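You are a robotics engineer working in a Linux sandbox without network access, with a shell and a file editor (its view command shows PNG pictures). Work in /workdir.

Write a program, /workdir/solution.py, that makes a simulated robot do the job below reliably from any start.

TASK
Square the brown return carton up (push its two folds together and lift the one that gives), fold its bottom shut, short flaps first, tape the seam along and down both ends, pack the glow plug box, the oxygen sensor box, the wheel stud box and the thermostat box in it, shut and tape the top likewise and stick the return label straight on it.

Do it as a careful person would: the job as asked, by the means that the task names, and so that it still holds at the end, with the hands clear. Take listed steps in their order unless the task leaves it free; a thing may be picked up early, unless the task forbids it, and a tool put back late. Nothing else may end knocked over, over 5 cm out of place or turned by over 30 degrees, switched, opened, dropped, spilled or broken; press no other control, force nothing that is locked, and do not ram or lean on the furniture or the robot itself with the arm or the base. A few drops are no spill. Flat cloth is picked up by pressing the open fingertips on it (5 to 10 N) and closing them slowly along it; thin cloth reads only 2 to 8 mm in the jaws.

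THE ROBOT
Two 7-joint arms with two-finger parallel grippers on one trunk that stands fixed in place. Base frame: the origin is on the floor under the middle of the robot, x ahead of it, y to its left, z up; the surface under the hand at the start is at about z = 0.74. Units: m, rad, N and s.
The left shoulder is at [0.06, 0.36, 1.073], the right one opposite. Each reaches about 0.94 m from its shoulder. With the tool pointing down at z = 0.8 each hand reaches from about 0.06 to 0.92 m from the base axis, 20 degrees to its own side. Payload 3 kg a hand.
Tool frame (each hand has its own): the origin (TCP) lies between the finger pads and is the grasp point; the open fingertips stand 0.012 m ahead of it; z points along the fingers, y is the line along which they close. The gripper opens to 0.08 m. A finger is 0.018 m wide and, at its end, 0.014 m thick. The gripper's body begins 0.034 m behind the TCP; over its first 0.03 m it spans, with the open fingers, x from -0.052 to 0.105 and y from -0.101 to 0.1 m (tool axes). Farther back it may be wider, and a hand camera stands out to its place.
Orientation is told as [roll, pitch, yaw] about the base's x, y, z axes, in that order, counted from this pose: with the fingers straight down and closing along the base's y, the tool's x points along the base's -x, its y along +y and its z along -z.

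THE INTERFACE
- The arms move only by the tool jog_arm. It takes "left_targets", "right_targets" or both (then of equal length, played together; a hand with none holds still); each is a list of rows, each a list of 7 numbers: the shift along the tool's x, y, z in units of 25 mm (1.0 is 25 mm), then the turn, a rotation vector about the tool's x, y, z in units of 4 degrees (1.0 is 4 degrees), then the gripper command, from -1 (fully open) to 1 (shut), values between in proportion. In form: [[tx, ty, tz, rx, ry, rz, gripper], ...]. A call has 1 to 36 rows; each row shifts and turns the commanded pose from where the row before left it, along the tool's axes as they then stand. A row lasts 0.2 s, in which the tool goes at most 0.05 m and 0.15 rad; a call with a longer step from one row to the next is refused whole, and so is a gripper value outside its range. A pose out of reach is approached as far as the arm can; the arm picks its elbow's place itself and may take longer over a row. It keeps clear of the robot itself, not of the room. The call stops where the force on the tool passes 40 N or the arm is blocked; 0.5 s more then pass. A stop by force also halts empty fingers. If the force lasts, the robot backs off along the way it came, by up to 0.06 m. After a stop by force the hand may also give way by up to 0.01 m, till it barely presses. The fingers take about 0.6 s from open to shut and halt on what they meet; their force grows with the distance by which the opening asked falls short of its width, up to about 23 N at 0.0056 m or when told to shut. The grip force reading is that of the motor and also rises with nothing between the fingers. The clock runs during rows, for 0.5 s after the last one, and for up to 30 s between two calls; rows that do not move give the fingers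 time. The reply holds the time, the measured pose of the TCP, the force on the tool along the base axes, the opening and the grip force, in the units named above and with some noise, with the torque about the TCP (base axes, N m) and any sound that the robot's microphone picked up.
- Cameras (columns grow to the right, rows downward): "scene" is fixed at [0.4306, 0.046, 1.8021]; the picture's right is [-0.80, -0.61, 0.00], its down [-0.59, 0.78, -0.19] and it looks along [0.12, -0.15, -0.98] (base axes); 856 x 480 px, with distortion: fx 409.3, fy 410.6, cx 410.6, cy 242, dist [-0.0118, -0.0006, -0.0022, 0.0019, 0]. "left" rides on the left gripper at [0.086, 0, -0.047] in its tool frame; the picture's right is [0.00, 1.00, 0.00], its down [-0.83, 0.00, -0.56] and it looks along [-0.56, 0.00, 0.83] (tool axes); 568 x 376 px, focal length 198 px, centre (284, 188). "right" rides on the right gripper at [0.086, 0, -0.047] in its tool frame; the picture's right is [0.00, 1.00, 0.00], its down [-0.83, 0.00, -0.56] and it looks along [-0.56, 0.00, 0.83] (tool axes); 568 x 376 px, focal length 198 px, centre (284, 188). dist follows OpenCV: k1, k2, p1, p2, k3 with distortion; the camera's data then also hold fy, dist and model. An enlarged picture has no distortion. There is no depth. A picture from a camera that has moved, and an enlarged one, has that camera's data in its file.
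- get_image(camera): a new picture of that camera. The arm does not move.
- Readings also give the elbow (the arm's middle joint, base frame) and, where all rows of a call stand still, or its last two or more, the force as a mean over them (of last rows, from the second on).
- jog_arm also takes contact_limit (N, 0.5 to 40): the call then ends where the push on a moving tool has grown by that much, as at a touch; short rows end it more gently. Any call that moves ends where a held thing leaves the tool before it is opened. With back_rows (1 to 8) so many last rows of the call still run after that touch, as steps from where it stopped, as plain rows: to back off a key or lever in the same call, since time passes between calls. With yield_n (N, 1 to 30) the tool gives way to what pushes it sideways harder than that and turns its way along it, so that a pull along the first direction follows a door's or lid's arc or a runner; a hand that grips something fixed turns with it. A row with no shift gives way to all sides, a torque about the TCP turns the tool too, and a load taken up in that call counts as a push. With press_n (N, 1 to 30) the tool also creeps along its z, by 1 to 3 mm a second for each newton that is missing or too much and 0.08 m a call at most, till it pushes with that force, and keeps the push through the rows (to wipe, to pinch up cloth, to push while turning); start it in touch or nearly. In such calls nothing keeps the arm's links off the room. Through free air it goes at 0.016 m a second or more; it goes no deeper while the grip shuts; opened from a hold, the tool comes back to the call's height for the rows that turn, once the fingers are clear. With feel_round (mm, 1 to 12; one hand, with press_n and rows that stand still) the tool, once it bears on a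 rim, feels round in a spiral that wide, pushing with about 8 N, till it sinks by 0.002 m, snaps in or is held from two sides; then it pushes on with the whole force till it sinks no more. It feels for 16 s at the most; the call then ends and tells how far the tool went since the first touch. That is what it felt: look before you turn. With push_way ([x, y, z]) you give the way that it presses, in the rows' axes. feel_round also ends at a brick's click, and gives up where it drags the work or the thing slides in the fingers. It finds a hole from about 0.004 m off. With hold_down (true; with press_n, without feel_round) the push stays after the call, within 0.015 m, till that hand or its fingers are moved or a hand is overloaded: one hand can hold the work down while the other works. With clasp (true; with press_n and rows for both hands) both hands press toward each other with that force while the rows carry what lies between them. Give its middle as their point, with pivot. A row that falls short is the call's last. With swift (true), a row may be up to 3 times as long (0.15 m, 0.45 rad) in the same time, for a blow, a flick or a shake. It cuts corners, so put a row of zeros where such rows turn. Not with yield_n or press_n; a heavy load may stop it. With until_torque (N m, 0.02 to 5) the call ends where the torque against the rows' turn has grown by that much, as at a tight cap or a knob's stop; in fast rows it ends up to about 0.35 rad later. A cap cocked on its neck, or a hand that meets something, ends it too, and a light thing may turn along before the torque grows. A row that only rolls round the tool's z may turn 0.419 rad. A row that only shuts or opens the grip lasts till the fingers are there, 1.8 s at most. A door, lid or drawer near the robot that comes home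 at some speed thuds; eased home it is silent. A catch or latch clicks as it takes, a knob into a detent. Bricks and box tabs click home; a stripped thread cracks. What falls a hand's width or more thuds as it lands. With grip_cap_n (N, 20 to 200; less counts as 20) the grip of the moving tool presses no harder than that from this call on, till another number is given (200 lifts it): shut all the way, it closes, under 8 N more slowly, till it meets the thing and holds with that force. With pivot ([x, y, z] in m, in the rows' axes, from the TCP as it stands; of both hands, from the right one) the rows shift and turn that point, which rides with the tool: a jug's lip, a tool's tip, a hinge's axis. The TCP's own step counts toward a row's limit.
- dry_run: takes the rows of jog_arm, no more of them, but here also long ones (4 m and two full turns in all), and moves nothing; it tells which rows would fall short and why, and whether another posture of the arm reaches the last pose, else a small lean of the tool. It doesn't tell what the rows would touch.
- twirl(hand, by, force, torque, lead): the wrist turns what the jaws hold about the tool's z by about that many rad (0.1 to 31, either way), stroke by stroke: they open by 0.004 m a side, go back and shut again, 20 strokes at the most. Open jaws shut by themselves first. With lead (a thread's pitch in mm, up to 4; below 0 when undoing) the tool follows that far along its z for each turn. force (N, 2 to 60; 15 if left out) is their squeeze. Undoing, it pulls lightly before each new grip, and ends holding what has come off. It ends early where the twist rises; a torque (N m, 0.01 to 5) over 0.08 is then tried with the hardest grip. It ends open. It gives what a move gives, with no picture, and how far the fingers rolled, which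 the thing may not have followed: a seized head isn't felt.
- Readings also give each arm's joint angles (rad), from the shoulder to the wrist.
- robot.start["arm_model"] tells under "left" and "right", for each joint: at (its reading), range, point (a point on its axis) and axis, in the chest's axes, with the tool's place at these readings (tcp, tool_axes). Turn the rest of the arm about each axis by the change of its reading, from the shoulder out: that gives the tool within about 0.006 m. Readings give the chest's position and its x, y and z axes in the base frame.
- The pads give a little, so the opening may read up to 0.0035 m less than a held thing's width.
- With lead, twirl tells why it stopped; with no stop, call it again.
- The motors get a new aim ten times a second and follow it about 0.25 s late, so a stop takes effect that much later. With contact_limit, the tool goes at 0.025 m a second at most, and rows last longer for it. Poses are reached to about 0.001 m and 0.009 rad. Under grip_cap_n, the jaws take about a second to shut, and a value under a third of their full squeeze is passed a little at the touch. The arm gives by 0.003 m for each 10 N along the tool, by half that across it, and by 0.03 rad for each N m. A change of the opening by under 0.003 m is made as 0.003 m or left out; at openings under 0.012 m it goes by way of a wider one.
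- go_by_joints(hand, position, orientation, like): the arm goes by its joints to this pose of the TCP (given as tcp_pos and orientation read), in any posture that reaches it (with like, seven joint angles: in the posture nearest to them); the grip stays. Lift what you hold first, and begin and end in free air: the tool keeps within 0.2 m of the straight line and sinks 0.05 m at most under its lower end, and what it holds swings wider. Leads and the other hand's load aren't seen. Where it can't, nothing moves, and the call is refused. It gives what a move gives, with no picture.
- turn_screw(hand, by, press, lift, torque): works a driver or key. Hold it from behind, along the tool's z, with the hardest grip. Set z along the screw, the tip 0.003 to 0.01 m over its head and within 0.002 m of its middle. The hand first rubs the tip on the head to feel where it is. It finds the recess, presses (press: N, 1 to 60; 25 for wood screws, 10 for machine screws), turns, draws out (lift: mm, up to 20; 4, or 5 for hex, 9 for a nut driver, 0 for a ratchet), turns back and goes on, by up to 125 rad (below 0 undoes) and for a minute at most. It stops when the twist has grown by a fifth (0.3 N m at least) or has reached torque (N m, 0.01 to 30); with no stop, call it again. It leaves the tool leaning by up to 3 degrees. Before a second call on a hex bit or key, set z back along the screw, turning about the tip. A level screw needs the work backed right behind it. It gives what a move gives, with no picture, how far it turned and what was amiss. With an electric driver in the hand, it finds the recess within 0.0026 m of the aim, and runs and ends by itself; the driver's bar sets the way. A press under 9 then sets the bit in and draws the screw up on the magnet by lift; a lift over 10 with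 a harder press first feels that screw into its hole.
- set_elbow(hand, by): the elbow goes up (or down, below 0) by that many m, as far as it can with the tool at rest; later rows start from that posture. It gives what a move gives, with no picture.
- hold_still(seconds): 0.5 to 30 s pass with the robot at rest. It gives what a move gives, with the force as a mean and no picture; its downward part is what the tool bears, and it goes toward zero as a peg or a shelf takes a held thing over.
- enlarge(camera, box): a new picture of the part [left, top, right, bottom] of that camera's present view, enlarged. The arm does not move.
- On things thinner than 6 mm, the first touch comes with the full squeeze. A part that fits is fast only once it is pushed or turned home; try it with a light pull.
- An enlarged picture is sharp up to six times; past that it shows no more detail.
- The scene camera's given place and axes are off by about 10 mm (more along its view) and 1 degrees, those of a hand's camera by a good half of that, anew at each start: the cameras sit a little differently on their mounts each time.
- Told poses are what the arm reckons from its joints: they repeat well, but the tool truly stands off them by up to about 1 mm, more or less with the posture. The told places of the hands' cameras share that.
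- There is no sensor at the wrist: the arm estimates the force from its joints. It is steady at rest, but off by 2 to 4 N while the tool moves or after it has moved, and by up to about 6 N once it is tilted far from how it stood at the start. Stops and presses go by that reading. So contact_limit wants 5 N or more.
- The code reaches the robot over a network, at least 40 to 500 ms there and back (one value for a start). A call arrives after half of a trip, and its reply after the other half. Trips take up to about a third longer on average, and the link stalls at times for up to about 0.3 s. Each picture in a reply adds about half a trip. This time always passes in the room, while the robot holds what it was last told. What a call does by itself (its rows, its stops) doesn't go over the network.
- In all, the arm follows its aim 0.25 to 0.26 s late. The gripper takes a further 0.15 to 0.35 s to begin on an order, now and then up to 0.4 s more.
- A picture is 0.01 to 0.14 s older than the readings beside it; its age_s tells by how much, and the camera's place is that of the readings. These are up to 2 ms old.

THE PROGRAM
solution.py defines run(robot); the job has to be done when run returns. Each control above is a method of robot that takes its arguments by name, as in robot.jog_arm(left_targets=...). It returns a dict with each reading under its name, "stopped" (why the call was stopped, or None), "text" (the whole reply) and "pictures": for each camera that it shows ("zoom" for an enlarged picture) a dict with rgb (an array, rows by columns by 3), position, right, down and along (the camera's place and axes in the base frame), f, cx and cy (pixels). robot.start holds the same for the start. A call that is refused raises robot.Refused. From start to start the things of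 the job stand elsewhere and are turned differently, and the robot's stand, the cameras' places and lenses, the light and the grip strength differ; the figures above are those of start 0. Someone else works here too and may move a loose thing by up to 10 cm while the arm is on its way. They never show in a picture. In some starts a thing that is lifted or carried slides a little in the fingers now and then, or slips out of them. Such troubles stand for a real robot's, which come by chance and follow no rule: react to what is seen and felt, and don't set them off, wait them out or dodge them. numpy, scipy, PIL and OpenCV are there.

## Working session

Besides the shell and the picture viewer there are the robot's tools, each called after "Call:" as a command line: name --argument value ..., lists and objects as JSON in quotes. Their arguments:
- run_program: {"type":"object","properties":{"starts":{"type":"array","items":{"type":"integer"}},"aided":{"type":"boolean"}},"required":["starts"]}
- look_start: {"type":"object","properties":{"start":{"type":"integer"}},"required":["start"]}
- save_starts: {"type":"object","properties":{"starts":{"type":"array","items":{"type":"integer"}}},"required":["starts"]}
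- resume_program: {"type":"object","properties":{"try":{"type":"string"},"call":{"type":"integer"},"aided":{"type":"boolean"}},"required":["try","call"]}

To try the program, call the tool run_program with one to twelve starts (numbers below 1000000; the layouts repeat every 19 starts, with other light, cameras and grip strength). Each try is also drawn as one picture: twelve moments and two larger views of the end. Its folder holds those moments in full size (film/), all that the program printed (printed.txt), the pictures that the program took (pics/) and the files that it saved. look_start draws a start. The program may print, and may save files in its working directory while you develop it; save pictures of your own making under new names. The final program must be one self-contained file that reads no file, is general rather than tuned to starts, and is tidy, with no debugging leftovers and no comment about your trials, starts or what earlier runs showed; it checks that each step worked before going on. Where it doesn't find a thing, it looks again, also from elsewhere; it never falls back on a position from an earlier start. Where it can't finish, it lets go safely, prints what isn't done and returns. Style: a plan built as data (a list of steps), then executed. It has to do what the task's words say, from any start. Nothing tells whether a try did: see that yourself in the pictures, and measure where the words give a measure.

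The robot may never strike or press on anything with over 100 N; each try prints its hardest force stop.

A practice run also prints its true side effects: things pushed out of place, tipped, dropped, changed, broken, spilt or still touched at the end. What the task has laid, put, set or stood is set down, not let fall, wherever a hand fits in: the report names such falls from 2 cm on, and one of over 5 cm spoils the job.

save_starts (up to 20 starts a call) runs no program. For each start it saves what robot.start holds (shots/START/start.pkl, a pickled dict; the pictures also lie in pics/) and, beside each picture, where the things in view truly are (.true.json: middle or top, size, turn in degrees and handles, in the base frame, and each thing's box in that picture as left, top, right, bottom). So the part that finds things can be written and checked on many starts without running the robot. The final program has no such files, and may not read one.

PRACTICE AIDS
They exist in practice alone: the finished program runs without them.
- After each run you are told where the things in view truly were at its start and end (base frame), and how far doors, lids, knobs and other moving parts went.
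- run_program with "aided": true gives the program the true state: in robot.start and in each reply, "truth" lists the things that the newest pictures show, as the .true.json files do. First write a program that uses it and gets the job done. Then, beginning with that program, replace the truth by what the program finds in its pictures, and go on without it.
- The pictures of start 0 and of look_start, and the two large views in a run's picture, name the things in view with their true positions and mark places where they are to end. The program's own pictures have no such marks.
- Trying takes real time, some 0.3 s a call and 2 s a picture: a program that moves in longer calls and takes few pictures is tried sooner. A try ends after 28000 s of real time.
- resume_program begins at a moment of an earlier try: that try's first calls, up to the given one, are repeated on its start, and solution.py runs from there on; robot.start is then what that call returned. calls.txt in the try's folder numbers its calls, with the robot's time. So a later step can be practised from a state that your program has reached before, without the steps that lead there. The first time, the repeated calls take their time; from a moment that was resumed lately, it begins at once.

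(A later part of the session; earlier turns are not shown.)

```bash
cd /workdir && ls src dev off && wc -l src/*.py
```

```text
dev:
A
L
LL
M
OV
P
R
aik.py
base0.py
e1.py
e10.py
e11.py
e12.py
e13.py
e14.py
e15.py
e2.py
e3.py
e3b.py
e4.py
e5.py
e6.py
e7.py
e8.py
e9.py
fold.py
gun.py
kin.py
layouts.py
mont.py
ortho.py
s1.py
sq.py
sub.py
tum.py

off:
a1.py
a2.py
a3.py
a4.py
a5.py
a6.py
a7.py
arm2.py
c1.py
c2.py
c3.py
cal087.pkl
g1.py
g2.py
g3.py
g4.py
g5.py
g6.py
g7.py
g8.py
h1.py
h2.py
h3.py
layouts.pkl
lib.py
m1.py
m2.py
p1.py
p2.py
q1.py
q2.py
q3.py
v1.py
v2.py
v3.py
v4.py
w1.py
w2.py
w3.py

src:
B
R
a_core.py
b_1poses.py
b_2room.py
b_3sight.py
b_4finders.py
c_1survey.py
c_2layout.py
c_3carton.py
c_4things.py
c_9plan.py
old
t0.py
t1.py
t2.py
t3.py
t4.py
t5.py
t6.py
t7.py
t8.py
tid.py
tr.py
z_dev.py
   284 src/a_core.py
   206 src/b_1poses.py
    48 src/b_2room.py
   166 src/b_3sight.py
   251 src/b_4finders.py
   166 src/c_1survey.py
   168 src/c_2layout.py
   244 src/c_3carton.py
   393 src/c_4things.py
    94 src/c_9plan.py
     1 src/t0.py
     3 src/t1.py
    32 src/t2.py
    16 src/t3.py
    20 src/t4.py
    16 src/t5.py
    17 src/t6.py
    15 src/t7.py
     4 src/t8.py
     2 src/tid.py
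     4 src/tr.py
   117 src/z_dev.py
  2267 total
```

```bash
cd /workdir/src && cat a_core.py b_1poses.py
```

```text
from collections import namedtuple
from itertools import combinations, product

import cv2
import numpy as np
from scipy.optimize import least_squares, minimize
from scipy.spatial.transform import Rotation

# ---------------------------------------------------------------- geometry

D = np.pi / 180
TABLE = 0.74
EX, EY, UP = np.eye(3)
DOWN = np.diag([-1.0, 1.0, -1.0])
SIDE = {'left': 1, 'right': -1}
TIP = 0.012
OPEN = 0.08


class Trouble(Exception):
    """A step could not be done."""


def turn(vector):
    return Rotation.from_rotvec(vector).as_matrix()


def rotvec(matrix):
    return Rotation.from_matrix(matrix).as_rotvec()


def axes(z, y):
    """The tool axes with the fingers along z, closing as nearly along y as they can."""
    z = np.array(z, float) / np.linalg.norm(z)
    y = y - z * (y @ z)
    y = y / np.linalg.norm(y)
    return np.column_stack([np.cross(y, z), y, z])


def upright(yaw=0.0, pitch=0.0):
    """A hand that points down, turned by yaw; a positive pitch raises its camera. In degrees."""
    return turn(UP * yaw * D) @ turn(EY * pitch * D) @ DOWN


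def wrap(angle, period=360.0):
    return (angle + period / 2) % period - period / 2


class Pose:
    """A place and axes of the TCP, with the opening that is wanted there (None keeps it)."""

    def __init__(self, p, R, gap=None):
        self.p, self.R, self.gap = np.array(p, float), R, gap

    def moved(self, by):
        return Pose(self.p + by, self.R, self.gap)

    def raised(self, by):
        return self.moved(UP * by)

    def at_height(self, z):
        return self.raised(TABLE + z - self.p[2])

    def opened(self, gap):
        return Pose(self.p, self.R, gap)


class Frame:
    """A spot on the table with a heading in degrees; z counts from the table top."""

    def __init__(self, xy, yaw):
        self.o, self.yaw, self.R = np.array([xy[0], xy[1], TABLE]), yaw, turn(UP * yaw * D)

    def at(self, x, y, z=0.0):
        return self.o + self.R @ [x, y, z]

    def place(self, points):
        return points @ self.R.T + self.o

    def local(self, points):
        return (points - self.o) @ self.R

    def shifted(self, x, y, yaw=0.0):
        return Frame(self.at(x, y), self.yaw + yaw)

    def toward(self, other, share):
        return Frame(self.o + (other.o - self.o) * share, self.yaw + wrap(other.yaw - self.yaw) * share)

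    def pose(self, p, R, gap=None):
        return Pose(self.at(*p), self.R @ R, gap)

    def tips(self, p, R, gap=None):
        """The pose that has the middle of the fingertips at p."""
        return self.pose(np.array(p) - R[:, 2] * TIP, R, gap)


# ---------------------------------------------------------------- the arms

SHOULDER = {hand: np.array([0.06, 0.36 * side, 1.073]) for hand, side in SIDE.items()}
READY = {hand: Pose([0.54, 0.44 * side, 1.08], upright(), OPEN) for hand, side in SIDE.items()}
PARK = {hand: Pose([0.31, 0.54 * side, 1.09], upright(), OPEN) for hand, side in SIDE.items()}


def bearing(hand, p):
    """The direction of p from the shoulder, in degrees."""
    d = p - SHOULDER[hand]
    return np.arctan2(d[1], d[0]) / D


def lean_and_yaw(hand, pose):
    """A pose's lean off straight down, and its yaw within the turn that the wrist has."""
    lean = np.cross(-UP, pose.R[:, 2])
    lean *= np.arccos(np.clip(-pose.R[2, 2], -1, 1)) / (np.linalg.norm(lean) + 1e-12)
    flat = turn(-lean) @ pose.R @ DOWN
    middle = bearing(hand, pose.p) - 45 * SIDE[hand]
    return lean, middle + wrap(np.arctan2(flat[1, 0], flat[0, 0]) / D - middle)


def wrist_room(hand, pose):
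    """About how many degrees the last joint is from its stops at this pose."""
    return 164 - abs(lean_and_yaw(hand, pose)[1] - bearing(hand, pose.p) + 45 * SIDE[hand])


def reach_room(hand, pose):
    """About how far the pose is inside the arm's reach."""
    d = pose.p - pose.R[:, 2] * 0.207 - SHOULDER[hand]
    along = d @ pose.R[:, 2]
    return 0.719 - np.hypot(along, np.sqrt(max(0.0, d @ d - along ** 2)) - 0.088)


def within_reach(hand, pose):
    """The pose, drawn toward the shoulder if the arm would be stretched."""
    inward = (SHOULDER[hand] - pose.p) * [1, 1, 0]
    return pose.moved(inward / np.linalg.norm(inward) * 1.2 * max(0.0, 0.015 - reach_room(hand, pose)))


class Arms:
    """Moves the hands through poses and keeps track of what they were last told."""

    def __init__(self, robot):
        self.robot, self.model = robot, robot.start['arm_model']
        self.now = robot.hold_still(seconds=0.5)
        self.aim = {hand: self.pose(hand).opened(0.0 if self.now[hand + '_gripper_force'] > 5 else self.gap(hand)) for hand in SIDE}
        self.heard = ''

    def pose(self, hand):
        return Pose(self.now[hand + '_tcp_pos'], Rotation.from_euler('xyz', self.now[hand + '_orientation']).as_matrix() @ DOWN)

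    def force(self, hand):
        return np.array(self.now[hand + '_wrist_force'])

    def gap(self, hand):
        return self.now[hand + '_finger_gap']

    def holds(self, hand):
        return self.gap(hand) > 0.0015 and self.now[hand + '_gripper_force'] > 8

    def joints(self, hand):
        return np.array(self.now[hand + '_joint angles'])

    def wait(self, seconds):
        self.now = self.robot.hold_still(seconds=seconds)

    def resync(self, *hands):
        self.aim.update({hand: self.pose(hand).opened(self.aim[hand].gap) for hand in hands or SIDE})

    def rows(self, ways, step, swing):
        """The rows that take the hands through their ways together, and the aims at the end."""
        rows, aims = {hand: [] for hand in ways}, {hand: self.aim[hand] for hand in ways}
        for goals in zip(*ways.values()):
            legs = {hand: (goal.p - aims[hand].p, rotvec(aims[hand].R.T @ goal.R)) for hand, goal in zip(ways, goals)}
            count = max(1, *(int(np.ceil(max(np.linalg.norm(d) / step, np.linalg.norm(r) / swing))) for d, r in legs.values()))
            for hand, goal in zip(ways, goals):
                (d, r), start = legs[hand], aims[hand]
                gap = start.gap if goal.gap is None else goal.gap
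                for k in range(count):
                    shift = (start.R @ turn(r * k / count)).T @ d / count
                    rows[hand].append([*map(float, shift / 0.025), *map(float, r / count / (4 * D)), float(np.clip(1 - gap / 0.04, -1, 1))])
                aims[hand] = goal.opened(gap)
        return rows, aims

    def reaches(self, **ways):
        rows, _ = self.rows(ways, 1.0, 2.0)
        try:
            return 'every row is in reach' in self.robot.dry_run(**{hand + '_targets': r for hand, r in rows.items()})['text']
        except self.robot.Refused:
            return False

    def move(self, left=None, right=None, step=0.035, swing=0.12, must=True, **options):
        """Goes through the poses; tells whether it got there, or with must raises where it did not."""
        ways = {hand: way if isinstance(way, list) else [way] for hand, way in (('left', left), ('right', right)) if way}
        rows, aims = self.rows(ways, step, swing)
        self.heard = ''
        for first in range(0, len(next(iter(rows.values()))), 36):
            self.now = self.robot.jog_arm(**{hand + '_targets': r[first:first + 36] for hand, r in rows.items()}, **options)
            lines = self.now['text'].split('\n')
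            self.heard += ' '.join(line[6:] for line in lines if line.startswith('heard:'))
            why = self.now['stopped'] or next((line for line in lines if 'out of reach' in line), None)
            if why:
                for hand, r in rows.items():
                    self.aim[hand] = self.aim[hand].opened((1 - r[min(first + 35, len(r) - 1)][6]) * 0.04)
                self.resync()
                if must:
                    raise Trouble('a move was cut short: ' + why)
                return False
        self.aim.update(aims)
        return True

    def arc(self, hand, goal, height):
        """Poses that lead up, over at the height and down to the goal, turning the way the wrist can."""
        start = self.aim[hand]
        top = max(TABLE + height, min(start.p[2], goal.p[2]))
        ends = [within_reach(hand, pose.raised(max(0.0, top - pose.p[2]))) for pose in (start, goal)]
        (lean0, yaw0), (lean1, yaw1) = (lean_and_yaw(hand, pose) for pose in ends)
        way = [ends[0].opened(None)]
        for k in np.linspace(0, 1, 5)[1:]:
            R = turn(lean0 + (lean1 - lean0) * k) @ upright(yaw0 + (yaw1 - yaw0) * k)
            way.append(Pose(ends[0].p + (ends[1].p - ends[0].p) * k, R, goal.gap))
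        return way + [goal]

    def swing_to(self, hand, goal, like=None):
        """Goes by the joints, into the given posture or else into one with the elbow up; tells whether there was a way."""
        if like is None:
            side, heading = -SIDE[hand], bearing(hand, goal.p)
            like = [side * heading * D, 0.3, 0.0, 2.0, 0.0, 0.85, side * (heading - lean_and_yaw(hand, goal)[1]) * D]
        angles = Rotation.from_matrix(goal.R @ DOWN).as_euler('xyz')
        try:
            self.now = self.robot.go_by_joints(hand=hand, position=goal.p.tolist(), orientation=angles.tolist(), like=list(map(float, like)))
        except self.robot.Refused:
            return False
        if self.now['stopped']:
            self.resync()
            raise Trouble('a swing was cut short: ' + self.now['stopped'])
        self.aim[hand] = goal.opened(self.aim[hand].gap)
        return True

    def pose_at(self, hand, angles):
        model, R, t = self.model[hand], np.eye(3), np.zeros(3)
        for axis, point, zero, angle in zip(model['axis'], model['point'], model['at'], angles):
            axis, point = R @ axis, R @ point + t
            Q = turn(axis / np.linalg.norm(axis) * (angle - zero))
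            R, t = Q @ R, Q @ (t - point) + point
        _, y, z = np.array(model['tool_axes'])
        return Pose(R @ model['tcp'] + t + self.now['chest position'], R @ axes(z, y))

    def take_posture(self, hand, angles):
        """Goes by the joints to these joint angles, in shorter swings if a long one is refused."""
        if not self.swing_to(hand, self.pose_at(hand, angles), angles):
            if np.abs(self.joints(hand) - angles).max() < 0.3:
                raise Trouble(f'the {hand} arm finds no way into its posture')
            self.take_posture(hand, (self.joints(hand) + angles) / 2)
            self.take_posture(hand, angles)

    def travel(self, height, left=None, right=None, step=0.045):
        """Takes one hand or both to their goals, crossing at no less than the height."""
        ways = {hand: self.arc(hand, goal, height) for hand, goal in (('left', left), ('right', right)) if goal}
        if self.reaches(**ways):
            self.move(**ways, step=step, swing=0.14)
        elif left and right:
            self.travel(height, left=left, step=step)
            self.travel(height, right=right, step=step)
        else:
            (hand, way), = ways.items()
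            log('   by joints', hand)
            self.move(**{hand: way[0].raised(0.05)}, step=step, must=False)
            if not self.swing_to(hand, way[-2].raised(0.05)):
                raise Trouble(f'the {hand} hand finds no way to its goal')
            self.move(**{hand: way[-2:]}, step=step)
        astray = {hand: way[-1] for hand, way in ways.items() if np.linalg.norm(self.pose(hand).p - way[-1].p) > 0.008}
        if astray:
            log('   astray', {h: np.round((self.pose(h).p - p.p) * 1000) for h, p in astray.items()})
            self.resync(*astray)
            self.move(**astray, step=0.01)

    def raise_elbow(self, hand):
        self.now = self.robot.set_elbow(hand=hand, by=0.3)

    def straighten(self, *hands, gap=OPEN):
        """Brings the arms to where they wait, in their plain posture with the elbow up."""
        self.travel(0.33, **{hand: READY[hand].opened(gap) for hand in hands})
        for hand in hands:
            if np.abs(self.joints(hand)[[2, 4]]).max() > 0.25:
                self.raise_elbow(hand)
                self.swing_to(hand, READY[hand])
# ---------------------------------------------------------------- the things and the hand poses for them

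LENGTH, WIDTH, FLAP = 0.124, 0.089, 0.086
MIDDLE_TO_FLAP_END, MIDDLE_TO_SHUT = 0.136, 0.052
RIM = {'bottom': 0.1865, 'top': 0.103}
FLOOR, LID = 0.004, 0.106
SHIFT, LONG_PITCH = 0.10, -22
CARRYING = {'left': 0.26, 'right': 0.38}
BOXES = {'glow plug box': (0.100, 0.042, 0.028), 'oxygen sensor box': (0.090, 0.050, 0.045),
         'wheel stud box': (0.050, 0.060, 0.040), 'thermostat box': (0.056, 0.056, 0.050)}
LEFT_ROW, MIDDLE_ROW, RIGHT_ROW = (0.061, 30), (0.003, 0), (-0.062, -25)
Berth = namedtuple('Berth', 'pitch off_centre x rows')
BERTHS = {'glow plug box': Berth(22, 0.0, 0.008, (LEFT_ROW, RIGHT_ROW)),
          'oxygen sensor box': Berth(9, 0.0, -0.006, (RIGHT_ROW, LEFT_ROW, MIDDLE_ROW)),
          'wheel stud box': Berth(12, 0.014, -0.009, (MIDDLE_ROW, LEFT_ROW, RIGHT_ROW)),
          'thermostat box': Berth(22, -0.016, 0.029, (MIDDLE_ROW, LEFT_ROW, RIGHT_ROW))}
PUSHING = ((2, 0.015), (3, 0.015), (4, 0.015), (6, 0.012), (8, 0.009), (12, 0.006), (16, 0.004))
LIFTING = ((22, 0.003), (30, 0.002), (40, 0.001), (50, 0), (60, 0), (70, 0), (80, 0), (88, 0, 0.01), (95, 0, 0.012))
GENTLE, FIRM, TAPE_FORCE = 20, 200, 9
ANY_GRASP = ((0, 0.0), (20, 0.0), (0, 0.01), (0, -0.01), (15, 0.0, 16), (15, 0.0, -16))
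SPLAY = {'short': dict(left=85, right=85), 'long': dict(left=100, right=78)}
GUN_PARTS = ((0.036, 0.009, (0.108, 0.066, 0.058)), (0.036, 0.009, (0.066, 0.108, 0.058)),
             (-0.088, -0.017, (0.13, 0.03, 0.045)), (0.115, -0.04, (0.08, 0.05, 0.056)))
ROLLER, HANDLE, ROLLER_RADIUS = np.array([0.1415, -0.0505, 0.0]), np.array([-0.050, -0.017, -0.002]), 0.012
HANDLE_END, ROLL, GUN_MIDDLE = np.array([-0.138, -0.017, -0.002]), np.array([0.036, 0.009, 0.0]), 0.029
CAMERA, SIGHT = np.array([0.086, 0.0, -0.047]), 22
PINNING = ((0.04, 0.05, -150), (0.06, 0.05, -150), (0.04, 0.04, -179), (0.065, 0.06, -179))
GUN_GRASP = upright(0, -20)
WAY_TO_TAPING = [[-0.2, 0.0, 0.0, 2.0, 0.0, 1.15, -0.2], [-1.03, -0.09, 0.95, 2.09, -0.62, 1.24, -0.65],
                 [-1.8, -0.2, 1.83, 2.19, -1.2, 1.3, -1.11], [-1.83, 1.15, 1.49, 2.23, -1.85, -0.02, -2.02]]


def sin(degrees):
    return np.sin(degrees * D)


def cos(degrees):
    return np.cos(degrees * D)


def edge_pose(blank, hand, y, z, lean):
    """Shut fingers across the blank's length, their inner edge at (y, z), leaning outward."""
    R = upright(-90 * SIDE[hand], -lean)
    return blank.tips(np.array([0, y, z]) + R[:, 0] * 0.009, R, 0.0)


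def sliding_pose(blank, hand, z, lean):
    """Shut fingers on the flat carton; to reach farther the left hand leans toward its shoulder."""
    if hand == 'left' and lean:
        return blank.tips([-0.03, 0.06, z + 0.009 * sin(lean)], upright(135, lean), 0.0)
    return blank.tips([0, -0.095 + 0.12 * SIDE[hand], z], upright(-90 * SIDE[hand], 2), 0.0)


def squaring_poses(blank, angle, squeeze=0.0, below=0.008):
    """Both hands at the folds when the end walls have risen by the angle."""
    shift = -SHIFT * np.clip((angle - 20) / 60, 0, 1)
    lean, z = np.interp(angle, [55, 75], [2, 8]), np.interp(angle, [55, 70], [0.0033, 0.007])
    block = np.array([0.040 * cos(lean) - 0.058 * sin(lean), z + 0.058 * cos(lean) + 0.040 * sin(lean)])
    give = max(0, block[0] + 0.004 / sin(angle) - (block[1] - 0.004) / np.tan(angle * D)) if angle > 30 else 0
    left = edge_pose(blank, 'left', 0.121 + give - squeeze + shift, z, lean)
    right = edge_pose(blank, 'right', -0.122 - 0.17 * cos(angle) - 0.002 * sin(angle) + squeeze + shift,
                      0.004 + 0.17 * sin(angle) - below, np.interp(angle, [70, 95], [0, 10]))
    return left, right


def hook_pose(blank, angle, press):
    """The right hand on the risen fold: fingertips on the end wall, the gripper's body on the top wall."""
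    lean = min(angle - 105, 20)
    rise = min(0.058 * cos(lean) - 0.022 * sin(lean), 0.058 * cos(lean) - 0.043 * sin(lean))
    z = 0.008 + 0.17 * sin(angle) - rise - press
    return edge_pose(blank, 'right', -0.12 - 0.004 / sin(angle) - (z - 0.004) / np.tan(angle * D) - SHIFT, z, -lean)


def clasp_pose(hand, off):
    """Fingertips on an end wall of the standing carton, or off it by so much, from the carton's middle."""
    side, lean = SIDE[hand], 86
    R = turn(EY * -35 * D) @ axes([0, -side * sin(lean), -cos(lean)], side * EX)
    return Pose([-0.055, side * (LENGTH + off), 0.015] - R[:, 2] * TIP, R, 0.03)


def pinch_pose(gap, back=0.0):
    """The left hand on the left short flap of the lying carton, or back from it by so much, from the carton's middle."""
    return Pose([-0.125 - back, LENGTH - 0.002, 0.012], upright(180, 70), gap)


def rolled_pose(carton, middle, roll, pose):
    """Where a pose on the carton gets to when the carton's middle is at that height and it has rolled away from the robot."""
    R = turn(EY * roll * D)
    return carton.pose(UP * middle + R @ pose.p, R @ pose.R, pose.gap)


def flap_pose(carton, hand, kind, rim, angle, radius, lean, gap=OPEN, face=1, along=0.0, pitch=0.0):
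    """The hand's inner finger on a flap at this angle (0 upright, 90 shut), on its outer face or (face -1) its inner."""
    side = SIDE[hand]
    out = side * EY if kind == 'short' else -side * EX
    hinge = out * (LENGTH - 0.002) + UP * (rim - 0.0035) if kind == 'short' else out * (WIDTH - 0.002) + UP * rim + EY * along
    up, normal = UP * cos(angle) - out * sin(angle), face * (out * cos(angle) + UP * sin(angle))
    across = out * cos(lean) - UP * sin(lean)
    R = axes(-UP * cos(lean) - out * sin(lean), across * (side if kind == 'short' else -1)) @ turn(EY * pitch * D)
    finger = hinge + up * radius + normal * (0.002 + 0.007 * abs(normal @ across) + 0.009 * abs(normal @ R[:, 0]))
    overhang = (FLAP - radius) * max(0.0, sin(-angle - lean)) * (face > 0)
    return carton.tips(finger + across * (gap / 2 + 0.007 + overhang), R, gap)


def folding_pose(carton, hand, kind, rim, angle, aside=-0.009, pitch=LONG_PITCH):
    """A hand that folds a flap in; it leans outward to get under one that is bent out."""
    radius = np.interp(angle, [0, 90, 130], [0.057, 0.044, 0.036])
    stretch = np.interp(carton.o[0], [0.57, 0.65], [0, 1])
    under, over = (18, 29) if kind == 'short' else (27, 29 + 13 * stretch) if hand == 'left' else (12 - 9 * stretch, 29 - 13 * stretch)
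    lean = np.interp(angle, [-30, 50], [under if rim == RIM['top'] else 5, over])
    return flap_pose(carton, hand, kind, rim, angle, radius, lean, np.interp(angle, [-30, 0], [0.0, OPEN]),
                     along=aside * SIDE[hand], pitch=pitch * (kind == 'long'))


def keeper_pose(carton, z, roll=0):
    """The left hand with its body across both short top flaps at that height, and its shut fingers between them."""
    return carton.pose([-0.056, 0, z - 0.034], turn(EX * -roll * D) @ upright(0, -3), 0.0)


def splay_pose(carton, hand, kind, angle):
    return flap_pose(carton, hand, kind, RIM['top'], angle, 0.062, np.interp(angle, [-50, 0], [0, 12]),
                     np.interp(angle, [-60, -20], [0.036, OPEN]), face=-1, along=-0.009 * SIDE[hand], pitch=LONG_PITCH * (kind == 'long'))


def seam_pose(carton, z, y=0.093, lean=35):
    """An open hand with one fingertip on each side of the seam, leaning to the left or, below 0, to the right."""
    return carton.tips([0, y, z + 0.009 * sin(abs(lean))], upright(90 if lean < 0 else -90, -abs(lean)), OPEN)


def pinning_way(carton, rim, x, y, yaw):
    """The left hand's way over the right arm and down onto the shut carton."""
    spots = (0, 0.5, 0.25, -90), (x, 0.16, 0.22, yaw), (x, y, 0.15, yaw), (x, y, 0.07, yaw)
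    way = [within_reach('left', carton.tips([x, y, rim + z], upright(yaw), OPEN)) for x, y, z, yaw in spots]
    return way + [carton.tips([x, y, rim], upright(yaw), OPEN)]


def gun_pose(carton, y, z, tilt):
    """The right hand when the gun's roller is at (y, z) over the seam and its handle tilts to the left."""
    head, side = -(cos(tilt) * UP + sin(tilt) * EY), sin(tilt) * UP - cos(tilt) * EY
    G = np.column_stack([head, side, np.cross(head, side)])
    return carton.pose(np.array([0, y, z]) + G @ (HANDLE - ROLLER), G @ GUN_GRASP, 0.0)


def gun_grasp(gun):
    """The hold for work on a gun that lies hub up; the hand leans so that the handle's end bears on its camera."""
    return gun.pose(HANDLE + UP * GUN_MIDDLE, GUN_GRASP, 0.056)


def grasps_across(gun, spot, across, back, gap):
    """The ways to take a gun, given by its middle and axes, at a spot or so far short of it, without the hand's body meeting the gun."""
    parts = [Block(Frame((x, y), 0), np.multiply(size, [1, 1, 0.5])) for x, y, size in GUN_PARTS]
    turns = [axes(across * across[2] - UP, side * across) @ turn(EY * pitch * D)
             for pitch in (0, 20, -20, 40, -40) for side in (1, -1) if abs(across[2]) < sin(35)]
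    grasps = [Pose(gun.p + gun.R @ spot - R[:, 2] * back, R, gap) for R in turns]
    return [grasp for grasp in grasps if room_for((PALM @ grasp.R.T + grasp.p - gun.p) @ gun.R + UP * TABLE, parts) > 0.006]


def tipped_pose(gun, grasp, place, by):
    """The hand on the roll of a gun on edge when the gun, turned by so much, leans far enough to fall on the place with its hub up."""
    face, Q = gun.R[:, 2], turn(UP * by * D)
    level = face * [1, 1, 0] / np.hypot(*face[:2])
    R = Q @ turn(np.cross(level, UP) * (48 * D - np.arcsin(face[2])))
    return Pose(place.at(*ROLL[:2], 0.056) + Q @ level * 0.032 + R @ (grasp.p - gun.p - gun.R @ ROLL), R @ grasp.R, OPEN)


def laying_pose(gun, yaw, angle):
    """The hand at the handle's end while the gun, its roller on the table, sinks to this angle on the way to lying there."""
    length, height = ROLLER[0] + ROLLER_RADIUS - HANDLE_END[0], HANDLE_END[2] + GUN_MIDDLE
    x = HANDLE_END[0] + length * (1 - cos(angle)) + height * sin(angle) + 0.04 * angle / 90
    return gun.pose([x, HANDLE_END[1], length * sin(angle) + height * cos(angle)], turn(EY * -0.4 * angle * D) @ upright(yaw))


def box_grasps(box, pitch, off_centre, roll=0):
    """The ways to take a box from above, with the opening to come in with."""
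    length, width, height = box.size
    R = turn(EX * roll * D) @ upright(0, pitch)
    return [box.frame.shifted(0, 0, yaw).pose([-off_centre, 0, height - 0.001], R, min(OPEN, across + 0.02))
            for yaw, across in ((0, width), (90, length), (180, width), (270, length)) if across < 0.07]


def inside_pose(carton, x, y, z, pitch, roll=0.0, gap=None):
    """The left hand in the open carton, its camera on the far side; a positive roll raises its left end."""
    return carton.pose([x, y, z], turn(EX * roll * D) @ upright(180, pitch), gap)


def label_pose(label, x, z, gap, tilt=40):
    """Fingers that close in the upright plane of the label's length, their tips at (x, z)."""
    return label.tips([x, 0, z], axes([cos(tilt), 0, -sin(tilt)], UP), gap)


def dab_pose(label, x, y, z, gap=0.0):
    """The right hand's fingertips on a spot of the label, leaning away from the hand that holds it."""
    return label.tips([x, y, z + 0.009 * sin(27)], upright(180, -27), gap)


def lookout_pose(hand, spot, height, yaw=0, steepest=15):
    """The open hand with its camera at that height and the spot well in view, from as nearly above as the arm reaches."""
    for pitch in range(steepest, -25, -5):
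        R = upright(yaw, pitch)
        sight = R @ [-sin(SIGHT), 0, cos(SIGHT)]
        pose = Pose(spot + sight * (TABLE + height - spot[2]) / sight[2] - R @ CAMERA, R, OPEN)
        if reach_room(hand, pose) > 0.04:
            break
    return within_reach(hand, pose.moved(EX * max(0.0, 0.36 - pose.p[0])))
```

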